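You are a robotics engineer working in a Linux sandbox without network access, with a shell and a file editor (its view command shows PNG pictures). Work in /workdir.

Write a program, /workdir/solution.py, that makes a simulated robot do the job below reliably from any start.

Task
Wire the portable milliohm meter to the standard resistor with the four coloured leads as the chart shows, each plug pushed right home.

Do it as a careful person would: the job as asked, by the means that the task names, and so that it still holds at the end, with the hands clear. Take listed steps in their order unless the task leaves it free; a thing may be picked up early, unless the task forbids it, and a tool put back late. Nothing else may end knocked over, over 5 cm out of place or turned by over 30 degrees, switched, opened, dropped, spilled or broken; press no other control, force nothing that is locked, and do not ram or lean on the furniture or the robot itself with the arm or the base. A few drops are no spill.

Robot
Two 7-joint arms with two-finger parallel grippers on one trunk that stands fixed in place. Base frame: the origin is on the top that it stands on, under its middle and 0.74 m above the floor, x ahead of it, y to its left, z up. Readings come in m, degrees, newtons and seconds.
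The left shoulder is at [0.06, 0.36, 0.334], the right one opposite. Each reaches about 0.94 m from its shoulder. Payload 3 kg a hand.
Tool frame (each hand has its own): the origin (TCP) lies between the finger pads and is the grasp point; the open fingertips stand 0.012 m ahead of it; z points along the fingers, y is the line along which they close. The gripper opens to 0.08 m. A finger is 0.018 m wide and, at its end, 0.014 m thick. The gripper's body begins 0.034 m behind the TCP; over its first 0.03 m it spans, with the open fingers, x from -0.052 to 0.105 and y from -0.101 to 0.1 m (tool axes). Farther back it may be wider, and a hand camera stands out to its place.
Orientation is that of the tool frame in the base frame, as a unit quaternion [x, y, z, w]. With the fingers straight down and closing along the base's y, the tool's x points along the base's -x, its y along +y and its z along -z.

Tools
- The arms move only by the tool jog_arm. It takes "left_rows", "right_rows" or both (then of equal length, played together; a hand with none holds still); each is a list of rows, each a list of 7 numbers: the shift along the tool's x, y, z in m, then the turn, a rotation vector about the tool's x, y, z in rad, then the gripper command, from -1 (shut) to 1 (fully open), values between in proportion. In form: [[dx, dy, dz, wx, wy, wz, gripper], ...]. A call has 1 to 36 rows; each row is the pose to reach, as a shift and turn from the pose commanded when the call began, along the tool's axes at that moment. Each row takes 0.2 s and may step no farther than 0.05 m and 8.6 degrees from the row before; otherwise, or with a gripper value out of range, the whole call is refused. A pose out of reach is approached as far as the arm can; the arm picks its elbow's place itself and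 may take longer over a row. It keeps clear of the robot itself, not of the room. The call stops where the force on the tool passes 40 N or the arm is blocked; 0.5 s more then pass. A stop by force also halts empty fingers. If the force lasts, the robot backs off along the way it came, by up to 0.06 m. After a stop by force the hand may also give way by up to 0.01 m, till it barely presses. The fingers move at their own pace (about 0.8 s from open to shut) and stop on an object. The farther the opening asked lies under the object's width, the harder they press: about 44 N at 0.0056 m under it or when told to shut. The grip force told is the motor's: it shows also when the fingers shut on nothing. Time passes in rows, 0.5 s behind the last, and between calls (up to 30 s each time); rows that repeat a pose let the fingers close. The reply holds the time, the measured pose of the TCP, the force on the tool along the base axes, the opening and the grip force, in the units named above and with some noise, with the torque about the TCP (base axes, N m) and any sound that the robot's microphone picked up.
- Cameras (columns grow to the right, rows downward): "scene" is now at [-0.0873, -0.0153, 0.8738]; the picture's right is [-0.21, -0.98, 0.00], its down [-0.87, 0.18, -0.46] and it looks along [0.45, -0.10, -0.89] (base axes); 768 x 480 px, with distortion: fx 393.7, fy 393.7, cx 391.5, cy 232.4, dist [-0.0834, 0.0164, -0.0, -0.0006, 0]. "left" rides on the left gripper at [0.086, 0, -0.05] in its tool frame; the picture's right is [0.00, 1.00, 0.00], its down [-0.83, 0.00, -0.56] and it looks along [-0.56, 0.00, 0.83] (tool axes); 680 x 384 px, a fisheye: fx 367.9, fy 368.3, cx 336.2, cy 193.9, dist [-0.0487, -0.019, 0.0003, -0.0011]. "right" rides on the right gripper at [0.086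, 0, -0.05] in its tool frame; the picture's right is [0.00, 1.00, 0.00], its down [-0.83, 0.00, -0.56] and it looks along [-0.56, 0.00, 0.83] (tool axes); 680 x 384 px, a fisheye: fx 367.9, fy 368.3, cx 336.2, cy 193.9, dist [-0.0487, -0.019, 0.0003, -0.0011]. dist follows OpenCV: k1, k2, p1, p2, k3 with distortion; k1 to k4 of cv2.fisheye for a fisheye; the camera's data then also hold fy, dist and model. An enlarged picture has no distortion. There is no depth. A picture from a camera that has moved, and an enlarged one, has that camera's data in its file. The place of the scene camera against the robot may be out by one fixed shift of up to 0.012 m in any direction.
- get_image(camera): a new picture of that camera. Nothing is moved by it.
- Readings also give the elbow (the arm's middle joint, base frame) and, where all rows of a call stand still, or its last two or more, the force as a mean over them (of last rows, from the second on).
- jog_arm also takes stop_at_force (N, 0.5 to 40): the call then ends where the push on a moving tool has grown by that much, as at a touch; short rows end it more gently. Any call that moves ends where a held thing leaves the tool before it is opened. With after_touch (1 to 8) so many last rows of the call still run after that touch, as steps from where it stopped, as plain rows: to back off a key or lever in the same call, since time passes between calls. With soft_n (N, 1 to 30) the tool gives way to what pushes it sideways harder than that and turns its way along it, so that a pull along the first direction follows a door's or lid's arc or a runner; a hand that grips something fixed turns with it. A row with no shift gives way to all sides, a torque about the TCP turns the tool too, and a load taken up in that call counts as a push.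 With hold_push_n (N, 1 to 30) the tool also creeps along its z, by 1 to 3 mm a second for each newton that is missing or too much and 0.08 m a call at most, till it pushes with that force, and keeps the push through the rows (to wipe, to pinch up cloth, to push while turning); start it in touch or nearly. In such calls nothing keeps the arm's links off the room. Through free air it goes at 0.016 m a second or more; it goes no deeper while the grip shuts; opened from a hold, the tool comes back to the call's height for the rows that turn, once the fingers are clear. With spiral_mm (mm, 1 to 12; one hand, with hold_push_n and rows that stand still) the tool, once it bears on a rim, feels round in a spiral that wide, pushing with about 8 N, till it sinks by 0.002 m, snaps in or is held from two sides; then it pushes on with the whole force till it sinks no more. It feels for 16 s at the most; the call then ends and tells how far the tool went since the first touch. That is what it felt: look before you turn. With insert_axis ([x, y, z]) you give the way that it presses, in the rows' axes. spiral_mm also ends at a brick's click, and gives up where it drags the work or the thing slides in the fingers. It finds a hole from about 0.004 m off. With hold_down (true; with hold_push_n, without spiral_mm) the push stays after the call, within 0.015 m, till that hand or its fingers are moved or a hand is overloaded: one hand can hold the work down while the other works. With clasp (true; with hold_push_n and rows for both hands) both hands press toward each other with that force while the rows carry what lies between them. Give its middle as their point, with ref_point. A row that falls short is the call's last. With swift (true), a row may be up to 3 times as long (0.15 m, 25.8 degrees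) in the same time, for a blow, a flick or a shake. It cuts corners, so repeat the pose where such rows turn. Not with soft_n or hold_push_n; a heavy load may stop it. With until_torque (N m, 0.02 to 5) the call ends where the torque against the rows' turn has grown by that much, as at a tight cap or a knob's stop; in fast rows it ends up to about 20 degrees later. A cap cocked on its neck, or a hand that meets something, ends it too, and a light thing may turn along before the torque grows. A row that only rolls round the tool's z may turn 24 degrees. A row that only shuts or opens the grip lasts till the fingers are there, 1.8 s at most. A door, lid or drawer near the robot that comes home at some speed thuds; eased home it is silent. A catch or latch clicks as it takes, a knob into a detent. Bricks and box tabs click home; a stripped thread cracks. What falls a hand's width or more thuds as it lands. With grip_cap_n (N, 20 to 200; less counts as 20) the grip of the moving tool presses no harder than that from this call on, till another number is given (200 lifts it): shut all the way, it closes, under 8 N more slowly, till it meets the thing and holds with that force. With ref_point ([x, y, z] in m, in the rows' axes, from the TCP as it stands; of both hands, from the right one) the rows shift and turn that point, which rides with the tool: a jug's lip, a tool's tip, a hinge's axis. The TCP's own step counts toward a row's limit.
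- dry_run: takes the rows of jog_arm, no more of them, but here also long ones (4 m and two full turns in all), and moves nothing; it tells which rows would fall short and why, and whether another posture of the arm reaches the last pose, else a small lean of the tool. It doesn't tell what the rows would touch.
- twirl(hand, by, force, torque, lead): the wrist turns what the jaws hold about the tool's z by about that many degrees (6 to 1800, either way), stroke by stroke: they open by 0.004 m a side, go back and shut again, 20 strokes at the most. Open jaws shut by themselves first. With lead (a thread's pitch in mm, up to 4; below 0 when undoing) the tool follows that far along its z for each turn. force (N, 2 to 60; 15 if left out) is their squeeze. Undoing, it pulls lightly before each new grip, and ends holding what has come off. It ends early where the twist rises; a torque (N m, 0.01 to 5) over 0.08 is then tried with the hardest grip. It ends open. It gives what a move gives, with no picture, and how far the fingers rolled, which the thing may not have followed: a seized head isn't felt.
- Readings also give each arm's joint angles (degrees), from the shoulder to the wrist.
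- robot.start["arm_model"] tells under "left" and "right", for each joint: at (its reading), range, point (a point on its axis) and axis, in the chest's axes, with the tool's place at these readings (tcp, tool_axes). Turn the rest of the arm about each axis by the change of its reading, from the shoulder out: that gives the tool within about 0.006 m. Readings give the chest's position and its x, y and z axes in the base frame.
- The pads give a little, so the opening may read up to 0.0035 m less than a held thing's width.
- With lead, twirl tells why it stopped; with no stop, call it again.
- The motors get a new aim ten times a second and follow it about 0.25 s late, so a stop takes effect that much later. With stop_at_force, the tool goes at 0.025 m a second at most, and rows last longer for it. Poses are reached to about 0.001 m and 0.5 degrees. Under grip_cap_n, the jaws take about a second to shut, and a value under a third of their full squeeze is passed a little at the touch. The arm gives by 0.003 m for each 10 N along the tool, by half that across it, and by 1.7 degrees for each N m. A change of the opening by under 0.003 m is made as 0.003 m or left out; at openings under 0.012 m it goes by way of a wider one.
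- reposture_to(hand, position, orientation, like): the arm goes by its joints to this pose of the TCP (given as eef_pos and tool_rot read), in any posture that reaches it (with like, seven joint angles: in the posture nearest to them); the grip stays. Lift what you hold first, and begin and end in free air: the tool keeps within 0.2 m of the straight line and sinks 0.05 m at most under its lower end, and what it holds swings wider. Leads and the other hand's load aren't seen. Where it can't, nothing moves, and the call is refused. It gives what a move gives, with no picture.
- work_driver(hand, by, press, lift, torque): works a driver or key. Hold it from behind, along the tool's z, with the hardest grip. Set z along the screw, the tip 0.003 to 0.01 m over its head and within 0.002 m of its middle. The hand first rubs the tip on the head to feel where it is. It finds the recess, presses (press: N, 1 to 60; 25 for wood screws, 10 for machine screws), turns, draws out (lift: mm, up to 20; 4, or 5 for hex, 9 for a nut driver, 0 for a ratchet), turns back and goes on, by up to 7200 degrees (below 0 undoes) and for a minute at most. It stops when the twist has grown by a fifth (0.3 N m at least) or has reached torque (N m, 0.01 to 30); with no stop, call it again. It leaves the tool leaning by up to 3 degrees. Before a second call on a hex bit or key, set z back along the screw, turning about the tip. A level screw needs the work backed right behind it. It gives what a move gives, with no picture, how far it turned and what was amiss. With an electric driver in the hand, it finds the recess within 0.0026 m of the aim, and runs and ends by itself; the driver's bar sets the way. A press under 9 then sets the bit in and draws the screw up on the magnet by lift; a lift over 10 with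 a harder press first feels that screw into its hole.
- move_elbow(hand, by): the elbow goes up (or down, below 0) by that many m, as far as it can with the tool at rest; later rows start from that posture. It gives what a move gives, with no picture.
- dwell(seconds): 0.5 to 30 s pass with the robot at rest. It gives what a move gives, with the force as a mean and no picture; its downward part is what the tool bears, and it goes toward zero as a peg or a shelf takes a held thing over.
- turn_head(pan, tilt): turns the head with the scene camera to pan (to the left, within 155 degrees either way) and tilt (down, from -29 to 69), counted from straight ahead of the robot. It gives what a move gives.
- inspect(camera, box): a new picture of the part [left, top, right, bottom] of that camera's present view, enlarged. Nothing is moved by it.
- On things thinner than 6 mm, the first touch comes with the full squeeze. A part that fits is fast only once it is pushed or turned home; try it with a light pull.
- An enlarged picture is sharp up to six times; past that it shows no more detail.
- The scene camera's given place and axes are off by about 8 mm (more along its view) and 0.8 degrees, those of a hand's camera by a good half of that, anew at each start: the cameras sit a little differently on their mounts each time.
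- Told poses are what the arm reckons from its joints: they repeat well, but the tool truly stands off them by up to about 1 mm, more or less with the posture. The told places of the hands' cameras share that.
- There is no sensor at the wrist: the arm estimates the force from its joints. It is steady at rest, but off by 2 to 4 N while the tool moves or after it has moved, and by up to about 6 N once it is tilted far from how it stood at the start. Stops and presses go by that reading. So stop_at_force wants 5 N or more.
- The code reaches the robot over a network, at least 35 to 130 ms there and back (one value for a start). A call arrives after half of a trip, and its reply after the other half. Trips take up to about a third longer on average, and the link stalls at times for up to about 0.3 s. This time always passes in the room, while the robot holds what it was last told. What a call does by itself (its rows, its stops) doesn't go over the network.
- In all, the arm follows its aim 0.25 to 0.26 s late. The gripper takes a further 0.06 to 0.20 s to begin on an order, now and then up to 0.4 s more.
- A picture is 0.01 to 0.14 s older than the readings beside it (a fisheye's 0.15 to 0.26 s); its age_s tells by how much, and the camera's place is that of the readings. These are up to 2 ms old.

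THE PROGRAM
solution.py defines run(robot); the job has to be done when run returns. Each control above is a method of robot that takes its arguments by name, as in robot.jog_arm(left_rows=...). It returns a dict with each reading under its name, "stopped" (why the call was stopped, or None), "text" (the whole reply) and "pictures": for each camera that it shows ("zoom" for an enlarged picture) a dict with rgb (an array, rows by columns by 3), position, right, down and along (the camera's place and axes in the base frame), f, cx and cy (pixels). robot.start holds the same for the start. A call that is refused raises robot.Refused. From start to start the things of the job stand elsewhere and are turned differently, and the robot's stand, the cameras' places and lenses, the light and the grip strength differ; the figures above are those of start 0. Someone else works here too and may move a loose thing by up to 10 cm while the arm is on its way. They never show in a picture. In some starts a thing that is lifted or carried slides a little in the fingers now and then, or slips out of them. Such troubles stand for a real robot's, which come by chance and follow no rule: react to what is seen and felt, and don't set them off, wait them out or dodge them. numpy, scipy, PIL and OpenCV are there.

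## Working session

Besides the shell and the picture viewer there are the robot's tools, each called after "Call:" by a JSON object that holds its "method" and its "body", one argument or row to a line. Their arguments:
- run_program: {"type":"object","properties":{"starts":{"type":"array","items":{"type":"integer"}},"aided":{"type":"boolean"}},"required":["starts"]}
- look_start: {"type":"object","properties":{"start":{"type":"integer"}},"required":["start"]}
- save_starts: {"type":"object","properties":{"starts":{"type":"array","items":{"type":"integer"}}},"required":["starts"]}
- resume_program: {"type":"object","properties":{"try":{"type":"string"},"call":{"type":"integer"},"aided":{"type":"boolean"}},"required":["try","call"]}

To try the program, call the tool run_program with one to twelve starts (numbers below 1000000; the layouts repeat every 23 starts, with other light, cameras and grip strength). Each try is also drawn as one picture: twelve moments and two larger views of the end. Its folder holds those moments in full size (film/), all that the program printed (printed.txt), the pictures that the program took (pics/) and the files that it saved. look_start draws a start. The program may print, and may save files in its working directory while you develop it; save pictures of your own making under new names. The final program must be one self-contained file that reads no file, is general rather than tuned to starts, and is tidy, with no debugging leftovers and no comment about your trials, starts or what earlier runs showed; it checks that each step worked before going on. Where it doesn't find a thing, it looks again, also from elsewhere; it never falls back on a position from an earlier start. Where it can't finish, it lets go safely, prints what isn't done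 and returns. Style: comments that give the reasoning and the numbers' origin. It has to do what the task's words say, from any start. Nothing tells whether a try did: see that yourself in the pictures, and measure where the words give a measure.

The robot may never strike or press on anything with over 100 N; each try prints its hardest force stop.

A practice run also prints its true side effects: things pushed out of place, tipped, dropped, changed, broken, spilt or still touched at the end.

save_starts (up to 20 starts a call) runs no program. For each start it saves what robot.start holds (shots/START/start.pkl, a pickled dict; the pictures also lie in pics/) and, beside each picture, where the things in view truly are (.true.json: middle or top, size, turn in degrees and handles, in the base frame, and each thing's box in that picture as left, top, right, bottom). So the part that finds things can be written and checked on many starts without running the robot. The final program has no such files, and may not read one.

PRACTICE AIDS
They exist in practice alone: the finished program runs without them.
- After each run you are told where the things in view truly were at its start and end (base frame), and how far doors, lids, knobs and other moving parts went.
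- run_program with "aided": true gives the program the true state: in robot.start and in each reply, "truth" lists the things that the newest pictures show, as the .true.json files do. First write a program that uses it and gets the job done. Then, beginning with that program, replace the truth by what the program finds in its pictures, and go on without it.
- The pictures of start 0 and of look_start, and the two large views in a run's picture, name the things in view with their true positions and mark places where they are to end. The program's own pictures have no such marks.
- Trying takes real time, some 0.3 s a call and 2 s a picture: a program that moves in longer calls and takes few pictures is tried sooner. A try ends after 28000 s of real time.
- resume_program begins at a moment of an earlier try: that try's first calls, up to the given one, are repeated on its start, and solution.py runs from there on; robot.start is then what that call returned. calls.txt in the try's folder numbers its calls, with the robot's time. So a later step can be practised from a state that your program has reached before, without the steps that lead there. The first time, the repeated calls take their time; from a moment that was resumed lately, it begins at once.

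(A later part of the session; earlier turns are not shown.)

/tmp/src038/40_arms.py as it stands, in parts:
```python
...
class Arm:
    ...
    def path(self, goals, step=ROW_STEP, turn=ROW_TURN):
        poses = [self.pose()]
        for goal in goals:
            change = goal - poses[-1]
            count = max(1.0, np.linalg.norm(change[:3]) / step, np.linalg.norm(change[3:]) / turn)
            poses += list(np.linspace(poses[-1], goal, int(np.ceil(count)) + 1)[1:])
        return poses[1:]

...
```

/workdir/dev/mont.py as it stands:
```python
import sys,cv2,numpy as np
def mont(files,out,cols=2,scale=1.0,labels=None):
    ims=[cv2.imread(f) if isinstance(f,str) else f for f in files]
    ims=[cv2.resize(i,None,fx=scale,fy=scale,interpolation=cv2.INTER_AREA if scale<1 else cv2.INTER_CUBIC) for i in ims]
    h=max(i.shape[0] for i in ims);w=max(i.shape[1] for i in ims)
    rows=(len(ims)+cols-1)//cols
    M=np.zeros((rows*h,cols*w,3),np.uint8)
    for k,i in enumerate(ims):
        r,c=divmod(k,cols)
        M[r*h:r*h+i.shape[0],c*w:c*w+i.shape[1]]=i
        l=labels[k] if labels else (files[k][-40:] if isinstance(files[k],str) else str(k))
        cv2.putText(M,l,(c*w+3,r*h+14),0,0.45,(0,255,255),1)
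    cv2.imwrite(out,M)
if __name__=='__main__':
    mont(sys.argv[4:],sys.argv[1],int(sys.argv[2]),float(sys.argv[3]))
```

Call:
{"method": "run_program", "body": {
  "starts": [1008,1010,996,994,989,990,991,992,993,995,997,998]
}}

```text
start 1008: the program ran to its end; ended at 1134 s after 683 calls; force stops 0; side effects: none; picture: runs/038_start1008/film.png
truly, at the start (base frame, m): yellow test lead middle [0.235, 0.134, 0.003]; yellow banana plug middle [0.111, 0.227, 0.006], turned -119.0 degrees; yellow banana plug middle [0.091, 0.192, 0.006], turned -119.0 degrees; red test lead middle [0.42, 0.209, 0.003]; red banana plug middle [0.312, 0.252, 0.006], turned -129.0 degrees; red banana plug middle [0.287, 0.221, 0.006], turned -129.0 degrees; black test lead middle [0.24, -0.647, 0.003]; black banana plug middle [0.107, -0.592, 0.006], turned -123.0 degrees; black banana plug middle [0.085, -0.626, 0.006], turned -123.0 degrees; green test lead middle [0.35, -0.762, 0.003]; green banana plug middle [0.227, -0.669, 0.006], turned -120.0 degrees; green banana plug middle [0.207, -0.704, 0.006], turned -120.0 degrees; wiring chart middle [0.589, -0.15, 0.133], turned -90.0 degrees; four-wire kit board middle [0.322, -0.19, 0.006], turned -90.0 degrees; portable milliohm meter middle [0.267, -0.1, 0.04], turned -90.0 degrees; standard resistor middle [0.267, -0.31, 0.04], turned -90.0 degrees
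truly, at the end (base frame, m): yellow test lead middle [0.184, -0.19, 0.092]; yellow banana plug middle [0.239, -0.27, 0.075], turned -93.0 degrees; yellow banana plug middle [0.232, -0.078, 0.075], turned 96.0 degrees; red test lead middle [0.258, -0.113, 0.094]; red banana plug middle [0.297, -0.27, 0.075], turned -91.0 degrees; red banana plug middle [0.232, -0.033, 0.075], turned 90.0 degrees; black test lead middle [0.294, -0.282, 0.109]; black banana plug middle [0.297, -0.35, 0.075], turned 92.0 degrees; black banana plug middle [0.232, -0.168, 0.075], turned 0.0 degrees; green test lead middle [0.17, -0.233, 0.084]; green banana plug middle [0.232, -0.123, 0.075], turned 3.0 degrees; green banana plug middle [0.239, -0.35, 0.075], turned 82.0 degrees
truly, parts that move: tumble drum turns from 0 (shut) to 360 (open) degrees: 0 at the start, 0 to 0 on the way, 0 at the end; drum hatch turns from 0 (shut) to 110 (open) degrees: 0 at the start, 0 to 0 on the way, 0 at the end
Setback: the right arm stopped in row 4 (right hand): the held thing left the tool; the commanded pose is now the measured one
Setback: the black plug or socket I- cannot be seen

start 1010: the program ran to its end; ended at 811 s after 516 calls; force stops 1, the hardest at 42 N; side effects: none; picture: runs/038_start1010/film.png
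truly, at the start (base frame, m): yellow test lead middle [0.251, 0.188, 0.003]; yellow banana plug middle [0.106, 0.241, 0.006], turned -103.0 degrees; yellow banana plug middle [0.097, 0.202, 0.006], turned -103.0 degrees; red test lead middle [0.328, 0.291, 0.003]; red banana plug middle [0.184, 0.234, 0.007], turned -61.0 degrees; red banana plug middle [0.202, 0.199, 0.006], turned -61.0 degrees; black test lead middle [0.346, -0.614, 0.003]; black banana plug middle [0.204, -0.547, 0.006], turned -104.0 degrees; black banana plug middle [0.195, -0.588, 0.006], turned -106.0 degrees; green test lead middle [0.219, -0.59, 0.003]; green banana plug middle [0.068, -0.629, 0.006], turned -68.0 degrees; green banana plug middle [0.084, -0.666, 0.006], turned -68.0 degrees; wiring chart middle [0.589, -0.15, 0.133], turned -90.0 degrees; portable milliohm meter middle [0.267, -0.1, 0.04], turned -90.0 degrees; four-wire kit board middle [0.322, -0.19, 0.006], turned -90.0 degrees; notebook middle [0.585, 0.255, 0.007], turned 2.0 degrees
truly, at the end (base frame, m): yellow test lead middle [0.184, -0.19, 0.092]; yellow banana plug middle [0.239, -0.27, 0.075], turned -93.0 degrees; yellow banana plug middle [0.232, -0.078, 0.075], turned 95.0 degrees; red test lead middle [0.196, -0.171, 0.125]; red banana plug middle [0.232, -0.033, 0.075], turned 90.0 degrees; red banana plug middle [0.297, -0.27, 0.075], turned -91.0 degrees; black test lead middle [0.231, -0.24, 0.09]; black banana plug middle [0.232, -0.168, 0.075], turned 90.0 degrees; black banana plug middle [0.297, -0.35, 0.075], turned -92.0 degrees; green test lead middle [0.172, -0.23, 0.082]; green banana plug middle [0.232, -0.123, 0.075], turned 3.0 degrees; green banana plug middle [0.239, -0.35,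 0.075], turned 84.0 degrees
truly, parts that move: tumble drum turns from 0 (shut) to 360 (open) degrees: 0 at the start, 0 to 0 on the way, 0 at the end

start 996: the program ran to its end; ended at 873 s after 535 calls; force stops 0; side effects: none; picture: runs/038_start996/film.png
truly, at the start (base frame, m): yellow test lead middle [0.407, 0.351, 0.003]; yellow banana plug middle [0.26, 0.3, 0.006], turned -63.0 degrees; yellow banana plug middle [0.278, 0.264, 0.006], turned -63.0 degrees; red test lead middle [0.236, 0.225, 0.003]; red banana plug middle [0.081, 0.229, 0.006], turned -84.0 degrees; red banana plug middle [0.085, 0.189, 0.006], turned -84.0 degrees; black test lead middle [0.246, -0.664, 0.003]; black banana plug middle [0.14, -0.554, 0.006], turned -124.0 degrees; black banana plug middle [0.107, -0.59, 0.006], turned -117.0 degrees; green test lead middle [0.293, -0.642, 0.004]; green banana plug middle [0.143, -0.636, 0.006], turned -78.0 degrees; green banana plug middle [0.139, -0.681, 0.006], turned -87.0 degrees; wiring chart middle [0.589, -0.15, 0.133], turned -90.0 degrees; notebook middle [0.585, 0.255, 0.007], turned 2.0 degrees; portable milliohm meter middle [0.267, -0.1, 0.04], turned -90.0 degrees; four-wire kit board middle [0.322, -0.19, 0.006], turned -90.0 degrees
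truly, at the end (base frame, m): yellow test lead middle [0.178, -0.191, 0.106]; yellow banana plug middle [0.239, -0.27, 0.075], turned -92.0 degrees; yellow banana plug middle [0.232, -0.078, 0.075], turned 93.0 degrees; red test lead middle [0.204, -0.17, 0.125]; red banana plug middle [0.297, -0.27, 0.075], turned -90.0 degrees; red banana plug middle [0.232, -0.033, 0.075], turned 91.0 degrees; black test lead middle [0.246, -0.282, 0.099]; black banana plug middle [0.232, -0.168, 0.075], turned -90.0 degrees; black banana plug middle [0.297, -0.35, 0.075], turned 91.0 degrees; green test lead middle [0.179, -0.228, 0.077]; green banana plug middle [0.239, -0.35, 0.075], turned 85.0 degrees; green banana plug middle [0.232, -0.123, 0.075], turned -178.0 degrees
truly, parts that move: tumble drum turns from 0 (shut) to 360 (open) degrees: 0 at the start, 0 to 0 on the way, 0 at the end

start 994: the program ran to its end; ended at 1482 s after 980 calls; force stops 0; side effects: none; picture: runs/038_start994/film.png
truly, at the start (base frame, m): yellow test lead middle [0.235, 0.276, 0.003]; yellow banana plug middle [0.093, 0.215, 0.006], turned -59.0 degrees; yellow banana plug middle [0.114, 0.18, 0.006], turned -59.0 degrees; red test lead middle [0.41, 0.195, 0.003]; red banana plug middle [0.28, 0.254, 0.006], turned -84.0 degrees; red banana plug middle [0.284, 0.214, 0.006], turned -84.0 degrees; black test lead middle [0.331, -0.59, 0.003]; black banana plug middle [0.178, -0.561, 0.006], turned -93.0 degrees; black banana plug middle [0.176, -0.601, 0.006], turned -93.0 degrees; green test lead middle [0.41, -0.679, 0.003]; green banana plug middle [0.261, -0.634, 0.006], turned -99.0 degrees; green banana plug middle [0.255, -0.673, 0.006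], turned -99.0 degrees; wiring chart middle [0.591, -0.157, 0.133], turned -89.0 degrees; portable milliohm meter middle [0.267, -0.1, 0.04], turned -90.0 degrees; four-wire kit board middle [0.322, -0.19, 0.006], turned -90.0 degrees; notebook middle [0.585, 0.255, 0.007], turned 2.0 degrees
truly, at the end (base frame, m): yellow test lead middle [0.182, -0.186, 0.084]; yellow banana plug middle [0.239, -0.27, 0.075], turned -91.0 degrees; yellow banana plug middle [0.232, -0.078, 0.075], turned 94.0 degrees; red test lead middle [0.212, -0.156, 0.127]; red banana plug middle [0.232, -0.033, 0.075], turned 91.0 degrees; red banana plug middle [0.297, -0.27, 0.075], turned 90.0 degrees; black test lead middle [0.293, -0.29, 0.092]; black banana plug middle [0.232, -0.168, 0.075], turned 1.0 degrees; black banana plug middle [0.297, -0.35, 0.075], turned 91.0 degrees; green test lead middle [0.171, -0.228, 0.092]; green banana plug middle [0.232, -0.123, 0.075], turned -88.0 degrees; green banana plug middle [0.239, -0.35, 0.075], turned 88.0 degrees
truly, parts that move: tumble drum turns from 0 (shut) to 360 (open) degrees: 0 at the start, 0 to 0 on the way, 0 at the end
Setback: something is in the way at the green lead
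Setback: something is in the way at the red lead
Setback: something is in the way at the red lead
Setback: something is in the way at the red lead
Setback: the fingers did not close on the red lead alone
Setback: the fingers did not close on the red lead alone
Setback: something is in the way at the red lead

start 989: the program ran to its end; ended at 811 s after 528 calls; force stops 0; side effects: none; picture: runs/038_start989/film.png
truly, at the start (base frame, m): yellow test lead middle [0.48, 0.479, 0.003]; yellow banana plug middle [0.392, 0.461, 0.006], turned -111.0 degrees; yellow banana plug middle [0.378, 0.423, 0.006], turned -111.0 degrees; red test lead middle [0.447, 0.361, 0.003]; red banana plug middle [0.299, 0.368, 0.006], turned -96.0 degrees; red banana plug middle [0.295, 0.328, 0.006], turned -96.0 degrees; black test lead middle [0.298, -0.448, 0.003]; black banana plug middle [0.143, -0.44, 0.006], turned -86.0 degrees; black banana plug middle [0.146, -0.48, 0.006], turned -86.0 degrees; green test lead middle [0.267, -0.596, 0.003]; green banana plug middle [0.131, -0.523, 0.006], turned -111.0 degrees; green banana plug middle [0.116, -0.56, 0.006], turned -111.0 degrees; wiring chart middle [0.639, 0.0, 0.133], turned -90.0 degrees; portable milliohm meter middle [0.317, 0.05, 0.04], turned -90.0 degrees; four-wire kit board middle [0.372, -0.04, 0.006], turned -90.0 degrees; notebook middle [0.635, 0.405, 0.007], turned 2.0 degrees
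truly, at the end (base frame, m): yellow test lead middle [0.24, -0.021, 0.088]; yellow banana plug middle [0.289, -0.12, 0.075], turned -89.0 degrees; yellow banana plug middle [0.282, 0.072, 0.075], turned 92.0 degrees; red test lead middle [0.251, -0.017, 0.116]; red banana plug middle [0.282, 0.117, 0.075], turned 91.0 degrees; red banana plug middle [0.347, -0.12, 0.075], turned -90.0 degrees; black test lead middle [0.261, -0.096, 0.087]; black banana plug middle [0.282, -0.017, 0.075], turned 1.0 degrees; black banana plug middle [0.347, -0.2, 0.075], turned 88.0 degrees; green test lead middle [0.297, -0.107, 0.086]; green banana plug middle [0.289, -0.2, 0.075], turned 92.0 degrees; green banana plug middle [0.282, 0.028, 0.075], turned -177.0 degrees

start 990: the program ran to its end; ended at 946 s after 583 calls; force stops 1, the hardest at 40 N; side effects: none; picture: runs/038_start990/film.png
truly, at the start (base frame, m): yellow test lead middle [0.439, 0.466, 0.009]; yellow banana plug middle [0.286, 0.465, 0.006], turned -83.0 degrees; yellow banana plug middle [0.291, 0.426, 0.006], turned -83.0 degrees; red test lead middle [0.399, 0.436, 0.003]; red banana plug middle [0.262, 0.364, 0.006], turned -55.0 degrees; red banana plug middle [0.285, 0.332, 0.006], turned -55.0 degrees; black test lead middle [0.314, -0.483, 0.003]; black banana plug middle [0.172, -0.421, 0.006], turned -106.0 degrees; black banana plug middle [0.161, -0.459, 0.006], turned -106.0 degrees; green test lead middle [0.391, -0.608, 0.003]; green banana plug middle [0.252, -0.539, 0.006], turned -109.0 degrees; green banana plug middle [0.239, -0.577, 0.006], turned -109.0 degrees; wiring chart middle [0.592, -0.003, 0.133], turned -89.0 degrees; portable milliohm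 meter middle [0.267, 0.05, 0.04], turned -90.0 degrees; standard resistor middle [0.267, -0.16, 0.04], turned -90.0 degrees; notebook middle [0.585, 0.405, 0.007], turned 2.0 degrees
truly, at the end (base frame, m): yellow test lead middle [0.179, -0.029, 0.085]; yellow banana plug middle [0.239, -0.12, 0.075], turned -90.0 degrees; yellow banana plug middle [0.232, 0.072, 0.075], turned 94.0 degrees; red test lead middle [0.198, -0.021, 0.109]; red banana plug middle [0.232, 0.117, 0.075], turned 91.0 degrees; red banana plug middle [0.297, -0.12, 0.075], turned -90.0 degrees; black test lead middle [0.282, -0.117, 0.079]; black banana plug middle [0.297, -0.2, 0.075], turned 91.0 degrees; black banana plug middle [0.232, -0.017, 0.075], turned 91.0 degrees; green test lead middle [0.184, -0.081, 0.082]; green banana plug middle [0.239, -0.2, 0.075], turned 84.0 degrees; green banana plug middle [0.232, 0.027, 0.075], turned -87.0 degrees
truly, parts that move: tumble drum turns from 0 (shut) to 360 (open) degrees: 0 at the start, 0 to 0 on the way, 0 at the end
Setback: the fingers did not close on the green lead alone

start 991: the program ran to its end; ended at 1008 s after 656 calls; force stops 0; side effects: none; picture: runs/038_start991/film.png
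truly, at the start (base frame, m): yellow test lead middle [0.308, 0.474, 0.003]; yellow banana plug middle [0.185, 0.383, 0.006], turned -61.0 degrees; red test lead middle [0.403, 0.435, 0.003]; red banana plug middle [0.248, 0.429, 0.006], turned -80.0 degrees; red banana plug middle [0.255, 0.389, 0.006], turned -80.0 degrees; black test lead middle [0.307, -0.356, 0.003]; green test lead middle [0.469, -0.553, 0.003]; green banana plug middle [0.317, -0.522, 0.006], turned -94.0 degrees; green banana plug middle [0.315, -0.562, 0.006], turned -94.0 degrees; tumble drum middle [0.95, -0.371, 0.231], turned to 0.0 degrees (shut 0.0, open 360.0); wiring chart middle [0.639, 0.0, 0.133], turned -90.0 degrees; notebook middle [0.635, 0.405, 0.007], turned 2.0 degrees; standard resistor middle [0.317, -0.16, 0.04], turned -90.0 degrees; drum hatch middle [0.948, -0.251, 0.06], turned to 0.0 degrees (shut 0.0, open 110.0)
truly, at the end (base frame, m): yellow test lead middle [0.218, -0.037, 0.098]; yellow banana plug middle [0.282, 0.072, 0.075], turned 95.0 degrees; yellow banana plug middle [0.289, -0.12, 0.075], turned -92.0 degrees; red test lead middle [0.247, -0.022, 0.122]; red banana plug middle [0.282, 0.117, 0.075], turned 90.0 degrees; red banana plug middle [0.348, -0.12, 0.075], turned -90.0 degrees; black test lead middle [0.245, -0.112, 0.087]; black banana plug middle [0.282, -0.018, 0.075], turned 92.0 degrees; black banana plug middle [0.347, -0.2, 0.075], turned 88.0 degrees; green test lead middle [0.221, -0.081, 0.077]; green banana plug middle [0.282, 0.027, 0.075], turned 94.0 degrees; green banana plug middle [0.289, -0.2, 0.075], turned 84.0 degrees
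truly, parts that move: tumble drum turns from 0 (shut) to 360 (open) degrees: 0 at the start, 0 to 0 on the way, 0 at the end; drum hatch turns from 0 (shut) to 110 (open) degrees: 0 at the start, 0 to 0 on the way, 0 at the end
Setback: the left arm stopped in row 4 (left hand): the held thing left the tool; the commanded pose is now the measured one

start 992: the program ran to its end; ended at 918 s after 565 calls; force stops 0; side effects: none; picture: runs/038_start992/film.png
truly, at the start (base frame, m): yellow test lead middle [0.453, 0.578, -0.002]; yellow banana plug middle [0.313, 0.513, 0.006], turned -58.0 degrees; yellow banana plug middle [0.334, 0.48, 0.006], turned -58.0 degrees; red test lead middle [0.43, 0.37, 0.003]; red banana plug middle [0.276, 0.389, 0.006], turned -90.0 degrees; red banana plug middle [0.276, 0.349, 0.006], turned -90.0 degrees; black test lead middle [0.332, -0.477, 0.003]; green test lead middle [0.457, -0.553, 0.003]; green banana plug middle [0.303, -0.544, 0.006], turned -86.0 degrees; green banana plug middle [0.306, -0.584, 0.006], turned -86.0 degrees; wiring chart middle [0.639, 0.0, 0.133], turned -90.0 degrees; tumble drum middle [0.95, -0.371, 0.231], turned to 0.0 degrees (shut 0.0, open 360.0); notebook middle [0.635, 0.405, 0.007], turned 2.0 degrees; drum hatch middle [0.948, -0.251, 0.06], turned to 0.0 degrees (shut 0.0, open 110.0); standard resistor middle [0.317, -0.16, 0.04], turned -90.0 degrees
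truly, at the end (base frame, m): yellow test lead middle [0.229, -0.036, 0.082]; yellow banana plug middle [0.289, -0.12, 0.075], turned -93.0 degrees; yellow banana plug middle [0.282, 0.072, 0.075], turned 94.0 degrees; red test lead middle [0.247, -0.023, 0.119]; red banana plug middle [0.282, 0.117, 0.075], turned 90.0 degrees; red banana plug middle [0.347, -0.12, 0.075], turned -90.0 degrees; black test lead middle [0.248, -0.109, 0.09]; black banana plug middle [0.347, -0.2, 0.075], turned 88.0 degrees; black banana plug middle [0.282, -0.018, 0.075], turned -180.0 degrees; green test lead middle [0.234, -0.086, 0.08]; green banana plug middle [0.289, -0.2, 0.075], turned 86.0 degrees; green banana plug middle [0.282, 0.027, 0.075], turned -87.0 degrees
truly, parts that move: tumble drum turns from 0 (shut) to 360 (open) degrees: 0 at the start, 0 to 0 on the way, 0 at the end; drum hatch turns from 0 (shut) to 110 (open) degrees: 0 at the start, 0 to 0 on the way, 0 at the end
Setback: the fingers did not close on the yellow lead alone

start 993: the program ran to its end; ended at 826 s after 508 calls; force stops 0; side effects: none; picture: runs/038_start993/film.png
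truly, at the start (base frame, m): yellow test lead middle [0.292, 0.245, 0.003]; yellow banana plug middle [0.141, 0.274, 0.006], turned -93.0 degrees; yellow banana plug middle [0.139, 0.234, 0.006], turned -93.0 degrees; red test lead middle [0.395, 0.311, 0.003]; red banana plug middle [0.24, 0.303, 0.006], turned -79.0 degrees; red banana plug middle [0.247, 0.264, 0.006], turned -79.0 degrees; black test lead middle [0.355, -0.609, 0.003]; black banana plug middle [0.228, -0.52, 0.006], turned -114.0 degrees; black banana plug middle [0.211, -0.555, 0.006], turned -116.0 degrees; green test lead middle [0.439, -0.593, 0.004]; green banana plug middle [0.283, -0.621, 0.006], turned -71.0 degrees; green banana plug middle [0.303, -0.657, 0.006], turned -80.0 degrees; wiring chart middle [0.639, -0.1, 0.133], turned -90.0 degrees; standard resistor middle [0.317, -0.26, 0.04], turned -90.0 degrees; portable milliohm meter middle [0.317, -0.05, 0.04], turned -90.0 degrees; four-wire kit board middle [0.372, -0.14, 0.006], turned -90.0 degrees
truly, at the end (base frame, m): yellow test lead middle [0.23, -0.132, 0.083]; yellow banana plug middle [0.289, -0.22, 0.075], turned -91.0 degrees; yellow banana plug middle [0.282, -0.028, 0.075], turned 93.0 degrees; red test lead middle [0.247, -0.124, 0.121]; red banana plug middle [0.282, 0.017, 0.075], turned 91.0 degrees; red banana plug middle [0.347, -0.22, 0.075], turned -90.0 degrees; black test lead middle [0.25, -0.21, 0.089]; black banana plug middle [0.347, -0.3, 0.075], turned 89.0 degrees; black banana plug middle [0.282, -0.118, 0.075], turned -179.0 degrees; green test lead middle [0.296, -0.21, 0.087]; green banana plug middle [0.289, -0.3, 0.075], turned 93.0 degrees; green banana plug middle [0.282, -0.073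, 0.075], turned -177.0 degrees

start 995: the program ran to its end; ended at 785 s after 505 calls; force stops 0; side effects: none; picture: runs/038_start995/film.png
truly, at the start (base frame, m): yellow test lead middle [0.471, 0.399, 0.003]; yellow banana plug middle [0.353, 0.441, 0.006], turned -116.0 degrees; yellow banana plug middle [0.335, 0.405, 0.006], turned -116.0 degrees; red test lead middle [0.349, 0.325, 0.003]; red banana plug middle [0.193, 0.334, 0.006], turned -67.0 degrees; red banana plug middle [0.209, 0.297, 0.006], turned -67.0 degrees; black test lead middle [0.377, -0.518, 0.003]; black banana plug middle [0.233, -0.461, 0.006], turned -104.0 degrees; black banana plug middle [0.223, -0.5, 0.006], turned -104.0 degrees; green test lead middle [0.536, -0.583, 0.003]; green banana plug middle [0.382, -0.57, 0.006], turned -89.0 degrees; green banana plug middle [0.384, -0.61, 0.006], turned -87.0 degrees; wiring chart middle [0.639, -0.05, 0.133], turned -90.0 degrees; portable milliohm meter middle [0.317, 0.0, 0.04], turned -90.0 degrees; tumble drum middle [0.95, -0.421, 0.231], turned to 0.0 degrees (shut 0.0, open 360.0); four-wire kit board middle [0.372, -0.09, 0.006], turned -90.0 degrees
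truly, at the end (base frame, m): yellow test lead middle [0.286, -0.033, 0.105]; yellow banana plug middle [0.289, -0.17, 0.075], turned -92.0 degrees; yellow banana plug middle [0.282, 0.022, 0.075], turned 90.0 degrees; red test lead middle [0.251, -0.065, 0.125]; red banana plug middle [0.282, 0.067, 0.075], turned 91.0 degrees; red banana plug middle [0.347, -0.17, 0.075], turned 90.0 degrees; black test lead middle [0.242, -0.164, 0.098]; black banana plug middle [0.282, -0.068, 0.075], turned 1.0 degrees; black banana plug middle [0.347, -0.25, 0.075], turned 89.0 degrees; green test lead middle [0.232, -0.131, 0.088]; green banana plug middle [0.289, -0.25, 0.075], turned 86.0 degrees; green banana plug middle [0.282, -0.023, 0.075], turned -87.0 degrees
truly, parts that move: tumble drum turns from 0 (shut) to 360 (open) degrees: 0 at the start, 0 to 0 on the way, 0 at the end

start 997: the program ran to its end; ended at 906 s after 559 calls; force stops 0; side effects: none; picture: runs/038_start997/film.png
truly, at the start (base frame, m): yellow test lead middle [0.322, 0.322, 0.003]; yellow banana plug middle [0.211, 0.43, 0.006], turned -127.0 degrees; yellow banana plug middle [0.187, 0.397, 0.006], turned -127.0 degrees; red test lead middle [0.451, 0.402, 0.003]; red banana plug middle [0.307, 0.416, 0.006], turned -96.0 degrees; red banana plug middle [0.303, 0.376, 0.006], turned -96.0 degrees; black test lead middle [0.427, -0.391, 0.003]; black banana plug middle [0.274, -0.416, 0.006], turned -73.0 degrees; black banana plug middle [0.285, -0.454, 0.006], turned -73.0 degrees; green test lead middle [0.382, -0.478, 0.003]; green banana plug middle [0.235, -0.525, 0.006], turned -65.0 degrees; green banana plug middle [0.252, -0.561, 0.006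], turned -65.0 degrees; wiring chart middle [0.639, -0.02, 0.133], turned -90.0 degrees; standard resistor middle [0.317, -0.16, 0.04], turned -90.0 degrees; four-wire kit board middle [0.372, -0.04, 0.006], turned -90.0 degrees; notebook middle [0.635, 0.405, 0.007], turned 2.0 degrees
truly, at the end (base frame, m): yellow test lead middle [0.222, -0.025, 0.074]; yellow banana plug middle [0.282, 0.072, 0.075], turned 93.0 degrees; yellow banana plug middle [0.289, -0.12, 0.075], turned 89.0 degrees; red test lead middle [0.254, -0.019, 0.113]; red banana plug middle [0.347, -0.12, 0.075], turned -91.0 degrees; red banana plug middle [0.282, 0.117, 0.075], turned 90.0 degrees; black test lead middle [0.243, -0.117, 0.092]; black banana plug middle [0.282, -0.018, 0.075], turned 1.0 degrees; black banana plug middle [0.347, -0.2, 0.075], turned 88.0 degrees; green test lead middle [0.226, -0.084, 0.079]; green banana plug middle [0.282, 0.027, 0.075], turned 2.0 degrees; green banana plug middle [0.289, -0.2, 0.075], turned 85.0 degrees
truly, parts that move: tumble drum turns from 0 (shut) to 360 (open) degrees: 0 at the start, 0 to 0 on the way, 0 at the end

start 998: the program ran to its end; ended at 1065 s after 673 calls; force stops 0; side effects: none; picture: runs/038_start998/film.png
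truly, at the start (base frame, m): yellow test lead middle [0.332, 0.351, 0.004]; yellow banana plug middle [0.2, 0.428, 0.006], turned -110.0 degrees; yellow banana plug middle [0.18, 0.393, 0.006], turned -113.0 degrees; red test lead middle [0.371, 0.338, 0.004]; red banana plug middle [0.216, 0.341, 0.006], turned -87.0 degrees; red banana plug middle [0.221, 0.299, 0.006], turned -85.0 degrees; black test lead middle [0.467, -0.553, 0.003]; black banana plug middle [0.328, -0.484, 0.006], turned -109.0 degrees; black banana plug middle [0.315, -0.522, 0.006], turned -109.0 degrees; green test lead middle [0.361, -0.445, 0.005]; green banana plug middle [0.216, -0.494, 0.006], turned -62.0 degrees; green banana plug middle [0.235, -0.529, 0.006], turned -62.0 degrees; notebook middle [0.635, 0.355, 0.007], turned 2.0 degrees; wiring chart middle [0.639, -0.05, 0.133], turned -90.0 degrees; tumble drum middle [0.95, -0.421, 0.231], turned to 0.0 degrees (shut 0.0, open 360.0); standard resistor middle [0.317, -0.21, 0.04], turned -90.0 degrees
truly, at the end (base frame, m): yellow test lead middle [0.216, -0.081, 0.08]; yellow banana plug middle [0.282, 0.022, 0.075], turned 94.0 degrees; yellow banana plug middle [0.289, -0.17, 0.075], turned 178.0 degrees; red test lead middle [0.261, -0.061, 0.126]; red banana plug middle [0.347, -0.17, 0.075], turned 90.0 degrees; red banana plug middle [0.282, 0.067, 0.075], turned 88.0 degrees; black test lead middle [0.258, -0.146, 0.115]; black banana plug middle [0.347, -0.25, 0.075], turned 88.0 degrees; black banana plug middle [0.282, -0.068, 0.075], turned -89.0 degrees; green test lead middle [0.225, -0.133, 0.092]; green banana plug middle [0.282, -0.023, 0.075], turned 4.0 degrees; green banana plug middle [0.289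, -0.25, 0.075], turned 86.0 degrees
truly, parts that move: tumble drum turns from 0 (shut) to 360 (open) degrees: 0 at the start, 0 to 0 on the way, 0 at the end
Setback: the left arm stopped in row 6 (left hand): the held thing left the tool; the commanded pose is now the measured one
Setback: the red plug has turned too far in the fingers
```

View /workdir/runs/038_start994/film.png

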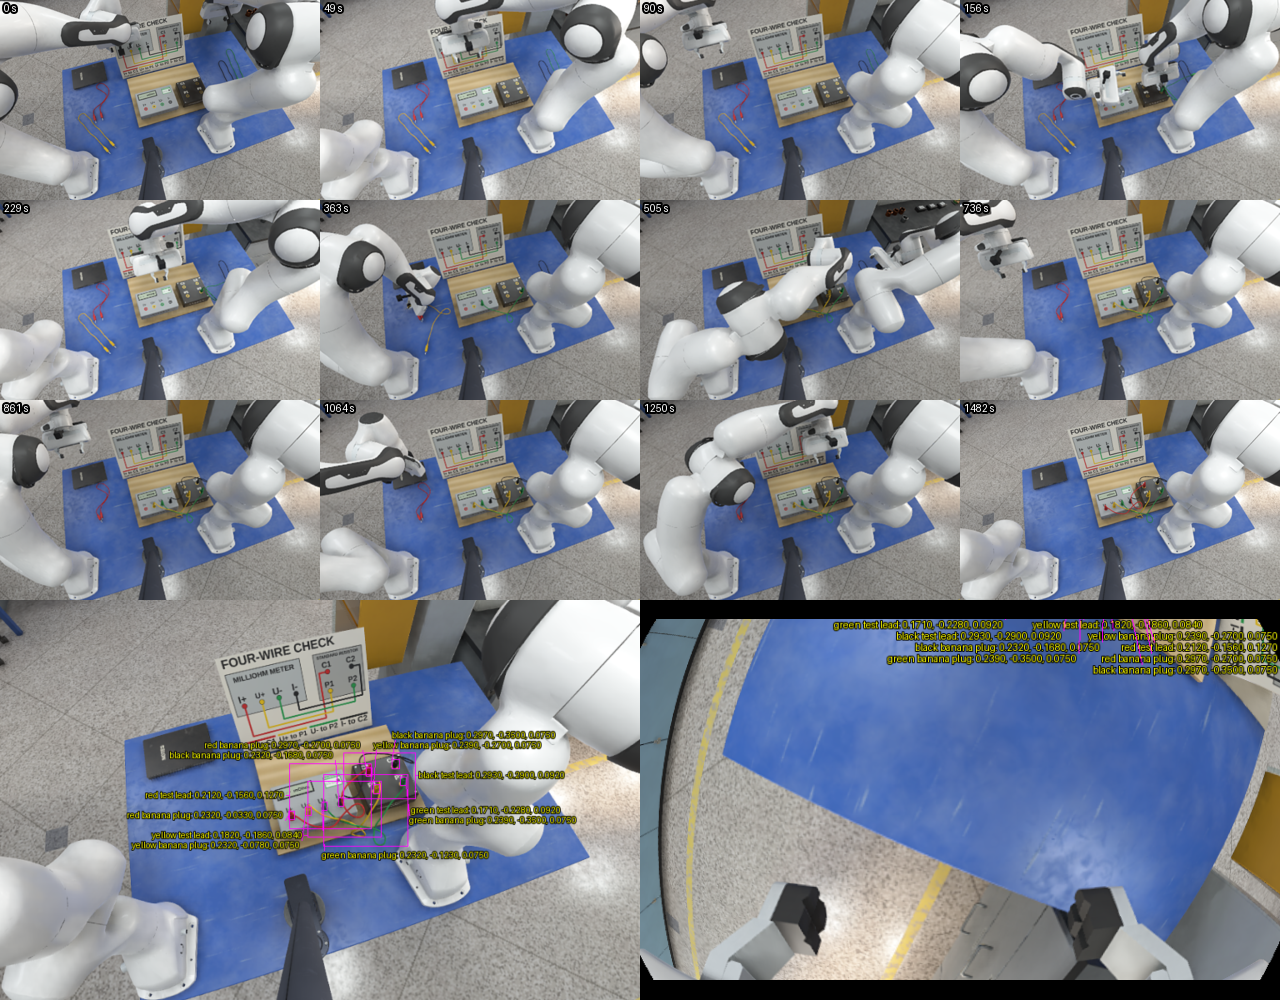

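```bash
cd /workdir; cp solution.py /tmp/solution_038.py; ls runs/038_start994/pics | wc -l; ls runs/038_start994/pics | grep png | tail -150 | tr '\n' ' ' | cut -c1-900; sed -n '520,526p' runs/038_start994/calls.txt | cut -c1-200; grep -c thud runs/038*/calls.txt
```

```text
418
282_left.png 288_zoom.png 302_zoom.png 304_zoom.png 305_zoom.png 308_zoom.png 319_zoom.png 327_zoom.png 331_zoom.png 336_left.png 339_left.png 342_left.png 348_zoom.png 359_zoom.png 361_zoom.png 362_zoom.png 366_zoom.png 376_zoom.png 385_zoom.png 388_zoom.png 392_right.png 395_right.png 398_right.png 404_zoom.png 420_zoom.png 422_zoom.png 423_zoom.png 426_zoom.png 436_zoom.png 444_zoom.png 447_zoom.png 451_right.png 454_right.png 457_right.png 462_zoom.png 468_zoom.png 471_zoom.png 477_zoom.png 479_zoom.png 480_zoom.png 483_zoom.png 494_zoom.png 502_zoom.png 505_zoom.png 510_left.png 514_left.png 517_left.png 523_right.png 526_right.png 529_right.png 534_right.png 537_right.png 540_right.png 547_left.png 550_left.png 553_left.png 558_right.png 561_right.png 564_right.png 568_right.png 571_right.png 574_right.png 582_left.png 585_left.png 588_left.png 593_zoom.png 604_zoom.png 607_zoom.pn
520 803.9 s dwell
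521 804.0 s get_image
522 806.1 s jog_arm
523 807.2 s dwell
524 807.3 s get_image
525 809.4 s jog_arm
526 812.4 s reposture_to
runs/038_start1008/calls.txt:0
runs/038_start1010/calls.txt:0
runs/038_start989/calls.txt:0
runs/038_start990/calls.txt:0
runs/038_start991/calls.txt:0
runs/038_start992/calls.txt:0
runs/038_start993/calls.txt:0
runs/038_start994/calls.txt:0
runs/038_start995/calls.txt:0
runs/038_start996/calls.txt:0
runs/038_start997/calls.txt:0
runs/038_start998/calls.txt:0
```

```bash
cd /workdir; n=$(awk '$4=="inspect" && p3=="dry_run" {print $1} {p3=p2;p2=p1;p1=$4}' runs/038_start994/calls.txt); echo $n; f=""; for k in $n; do if [ $k -gt 505 ]; then f="$f runs/038_start994/pics/${k}_zoom.png"; fi; done; python3 dev/mont.py /tmp/m.png 5 0.5 $f runs/038_start994/pics/510_left.png
```

```text
88 143 171 225 251 307 360 416 542 572 671 830 880 936[ WARN:0@0.015] global loadsave.cpp:275 findDecoder imread_('runs/038_start994/pics/542_zoom.png'): can't open/read file: check file path/integrity
[ WARN:0@0.015] global loadsave.cpp:275 findDecoder imread_('runs/038_start994/pics/572_zoom.png'): can't open/read file: check file path/integrity
[ WARN:0@0.015] global loadsave.cpp:275 findDecoder imread_('runs/038_start994/pics/671_zoom.png'): can't open/read file: check file path/integrity
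[ WARN:0@0.015] global loadsave.cpp:275 findDecoder imread_('runs/038_start994/pics/830_zoom.png'): can't open/read file: check file path/integrity
[ WARN:0@0.015] global loadsave.cpp:275 findDecoder imread_('runs/038_start994/pics/880_zoom.png'): can't open/read file: check file path/integrity
[ WARN:0@0.016] global loadsave.cpp:275 findDecoder imread_('runs/038_start994/pics/936_zoom.png'): can't open/read file: check file path/integrity
Traceback (most recent call last):
  File "/workdir/dev/mont.py", line 15, in <module>
    mont(sys.argv[4:],sys.argv[1],int(sys.argv[2]),float(sys.argv[3]))
    ~~~~^^^^^^^^^^^^^^^^^^^^^^^^^^^^^^^^^^^^^^^^^^^^^^^^^^^^^^^^^^^^^^
  File "/workdir/dev/mont.py", line 4, in mont
    ims=[cv2.resize(i,None,fx=scale,fy=scale,interpolation=cv2.INTER_AREA if scale<1 else cv2.INTER_CUBIC) for i in ims]
         ~~~~~~~~~~^^^^^^^^^^^^^^^^^^^^^^^^^^^^^^^^^^^^^^^^^^^^^^^^^^^^^^^^^^^^^^^^^^^^^^^^^^^^^^^^^^^^^^^
cv2.error: OpenCV(4.12.0) /io/opencv/modules/imgproc/src/resize.cpp:4208: error: (-215:Assertion failed) !ssize.empty() in function 'resize'
```

View /tmp/m.png

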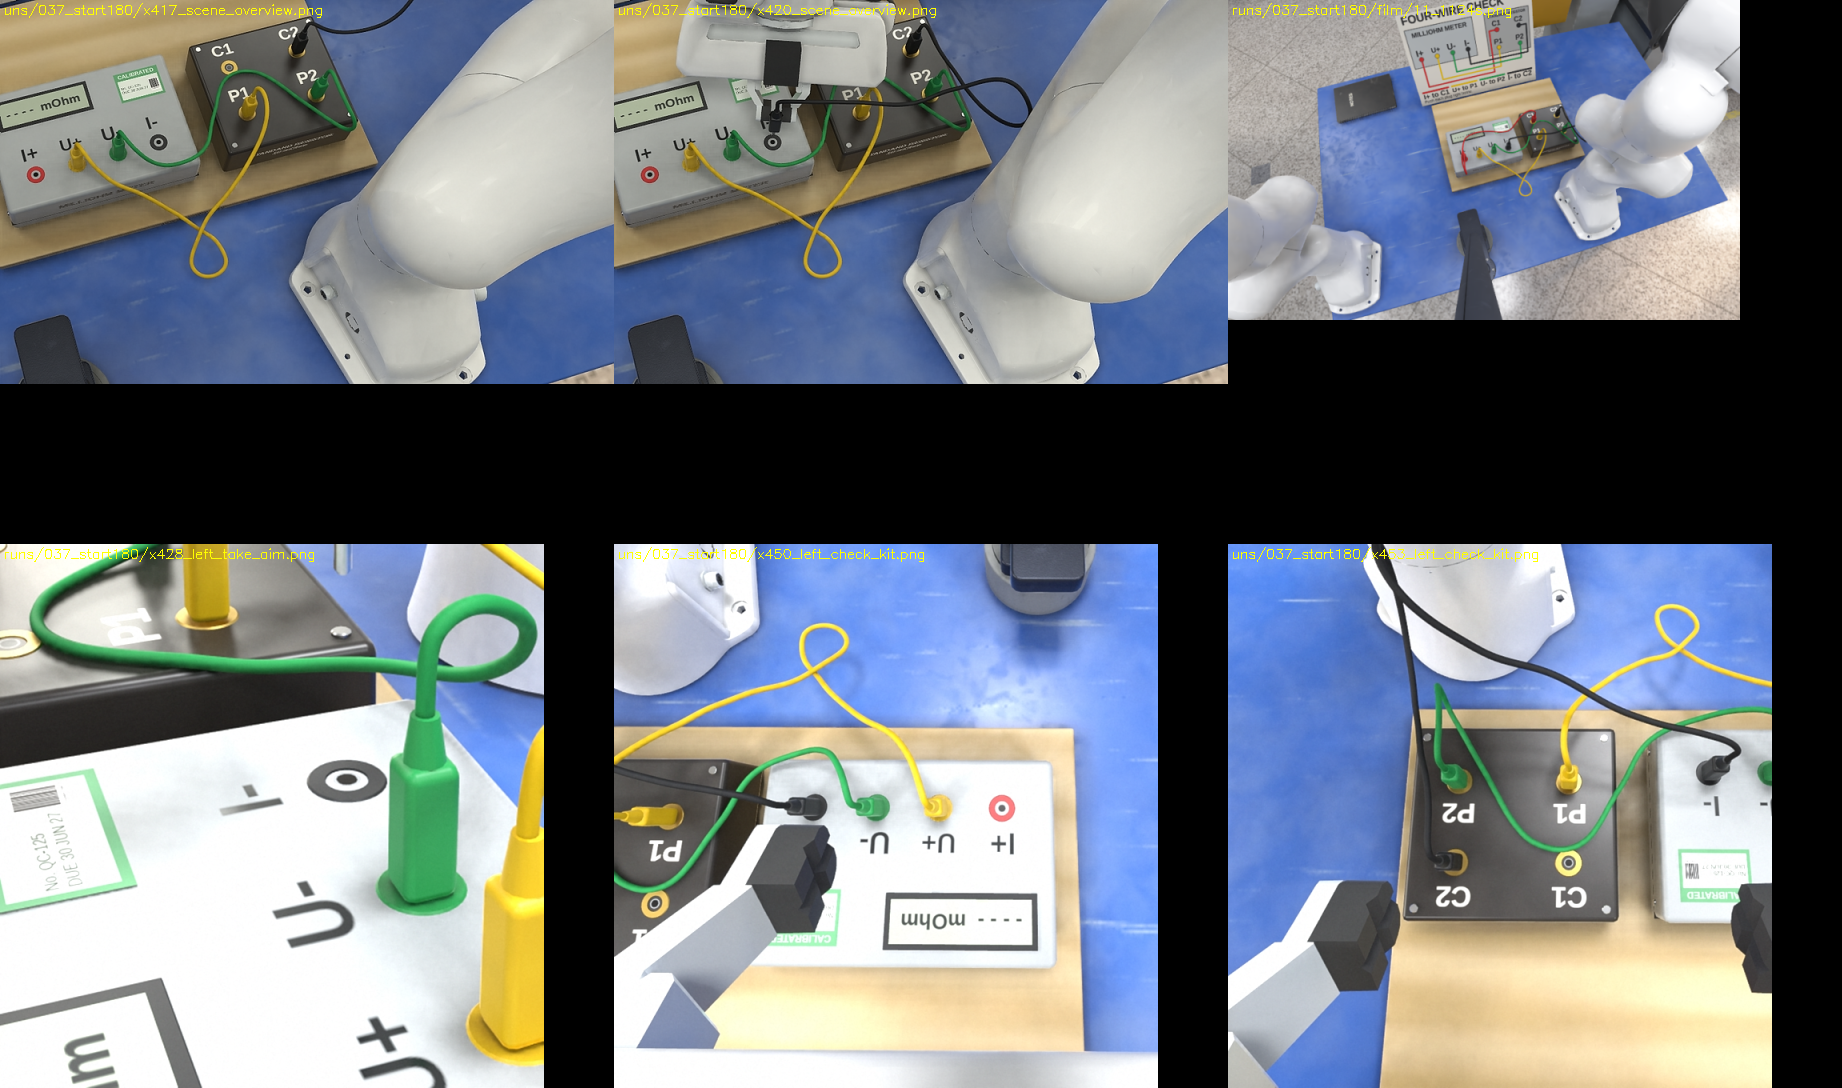

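```bash
cd /workdir; awk '$1>505 && $1<900 {printf "%s", ($4=="inspect"? " Z"$1" " : $4=="get_image"? "I" : $4=="dry_run"? "D" : "")}' runs/038_start994/calls.txt; echo; f=""; for k in $(awk '$1>505 && $1<900 && $4=="inspect" && last=="get_image" {print $1} $4=="inspect"||$4=="get_image"{last=$4}' runs/038_start994/calls.txt); do f="$f runs/038_start994/pics/${k}_zoom.png"; done; python3 dev/mont.py /tmp/m2.png 5 0.5 $f runs/038_start994/pics/510_left.png
```

```text
IIIIIIIIID Z542  Z553  Z556 IIID Z572  Z583  Z586 IIIIIIIIIIIIIIIIIIIIID Z671  Z682  Z685 IIID Z712  Z715 IIIIIIIIIIIIIIIIIIIIID Z811  Z814 IIID Z830  Z841  Z844 IIIDIIID Z880  Z894  Z896  Z897 [ WARN:0@0.013] global loadsave.cpp:275 findDecoder imread_('runs/038_start994/pics/542_zoom.png'): can't open/read file: check file path/integrity
[ WARN:0@0.013] global loadsave.cpp:275 findDecoder imread_('runs/038_start994/pics/572_zoom.png'): can't open/read file: check file path/integrity
[ WARN:0@0.013] global loadsave.cpp:275 findDecoder imread_('runs/038_start994/pics/671_zoom.png'): can't open/read file: check file path/integrity
[ WARN:0@0.013] global loadsave.cpp:275 findDecoder imread_('runs/038_start994/pics/712_zoom.png'): can't open/read file: check file path/integrity
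[ WARN:0@0.013] global loadsave.cpp:275 findDecoder imread_('runs/038_start994/pics/811_zoom.png'): can't open/read file: check file path/integrity
[ WARN:0@0.013] global loadsave.cpp:275 findDecoder imread_('runs/038_start994/pics/830_zoom.png'): can't open/read file: check file path/integrity
[ WARN:0@0.013] global loadsave.cpp:275 findDecoder imread_('runs/038_start994/pics/880_zoom.png'): can't open/read file: check file path/integrity
Traceback (most recent call last):
  File "/workdir/dev/mont.py", line 15, in <module>
    mont(sys.argv[4:],sys.argv[1],int(sys.argv[2]),float(sys.argv[3]))
    ~~~~^^^^^^^^^^^^^^^^^^^^^^^^^^^^^^^^^^^^^^^^^^^^^^^^^^^^^^^^^^^^^^
  File "/workdir/dev/mont.py", line 4, in mont
    ims=[cv2.resize(i,None,fx=scale,fy=scale,interpolation=cv2.INTER_AREA if scale<1 else cv2.INTER_CUBIC) for i in ims]
         ~~~~~~~~~~^^^^^^^^^^^^^^^^^^^^^^^^^^^^^^^^^^^^^^^^^^^^^^^^^^^^^^^^^^^^^^^^^^^^^^^^^^^^^^^^^^^^^^^
cv2.error: OpenCV(4.12.0) /io/opencv/modules/imgproc/src/resize.cpp:4208: error: (-215:Assertion failed) !ssize.empty() in function 'resize'
```

View /tmp/m2.png

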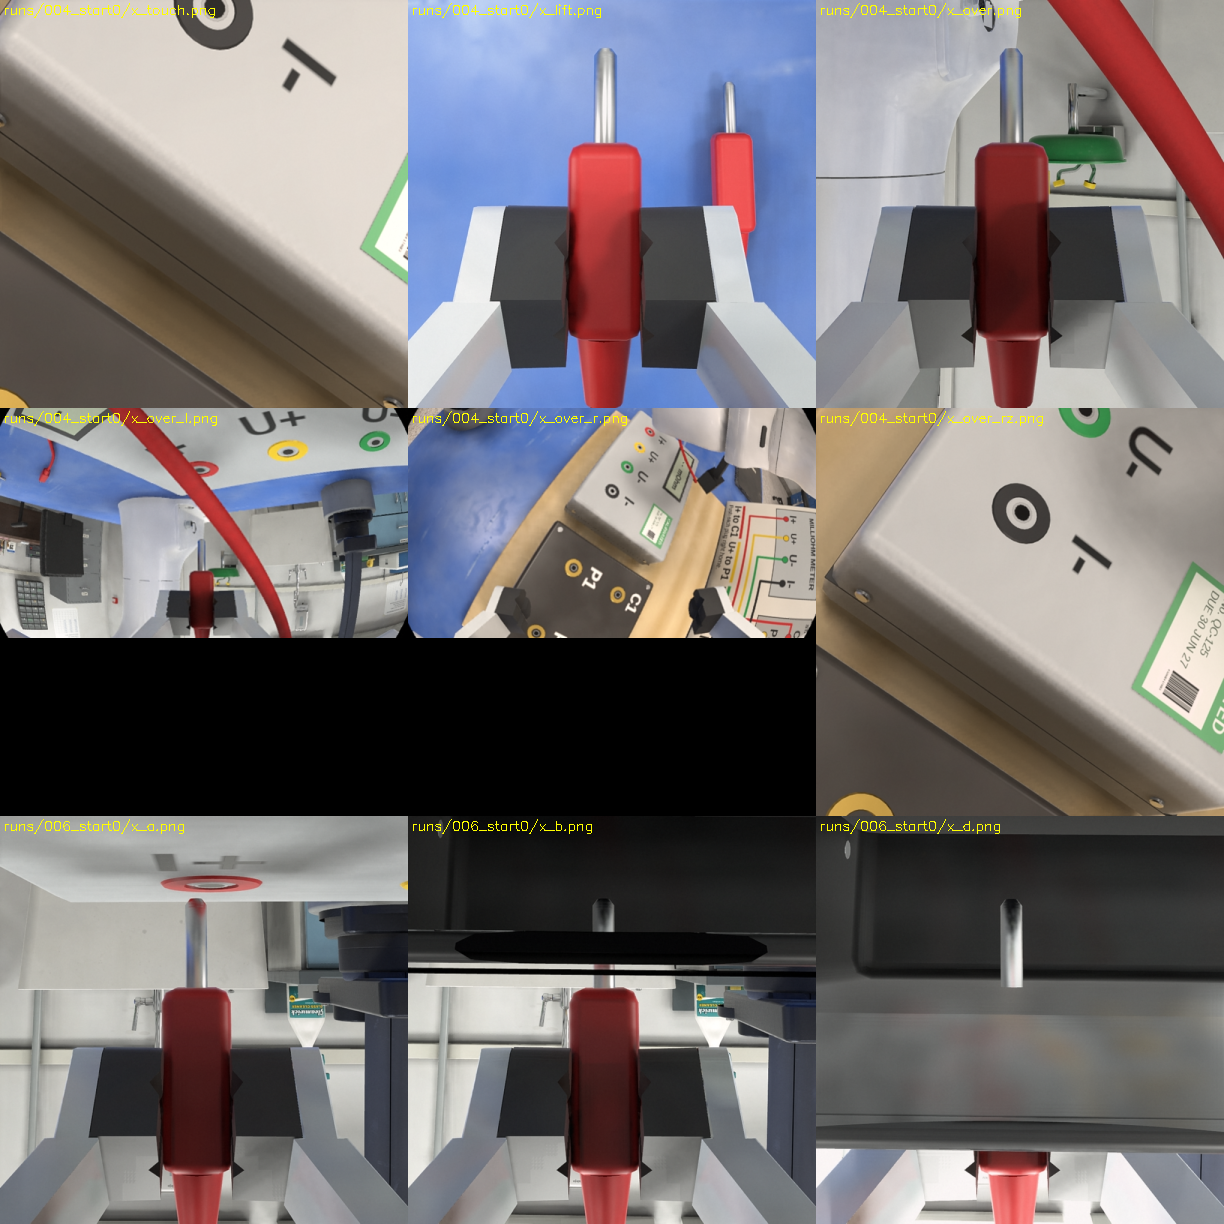

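```bash
cd /workdir; cat > dev/picof.py <<'E'
import sys,glob,os
run=sys.argv[1]
calls=[int(l.split()[0]) for l in open(run+'/calls.txt') if l.split()[-1] in('inspect','get_image')]
pics=sorted((f for f in glob.glob(run+'/pics/*.png') if not os.path.basename(f).startswith('000')),key=lambda f:int(os.path.basename(f).split('_')[0]))
print(len(calls),len(pics),file=sys.stderr)
m=dict(zip(calls,pics))
print(' '.join(m[int(k)] for k in sys.argv[2:] if int(k) in m))
E
f=$(python3 dev/picof.py runs/038_start994 542 572 671 830 880); echo $f; ls runs/038_start994/pics | tail -3; rm -f /tmp/m3.png; python3 dev/mont.py /tmp/m3.png 3 0.6 $f runs/038_start994/pics/510_left.png && ls /tmp/m3.png
```

```text
runs/038_start994/pics/593_zoom.png runs/038_start994/pics/624_zoom.png runs/038_start994/pics/726_zoom.png runs/038_start994/pics/888_zoom.png runs/038_start994/pics/940_zoom.png
992_left.png
997_zoom.json
997_zoom.png
/tmp/m3.png206 206
```

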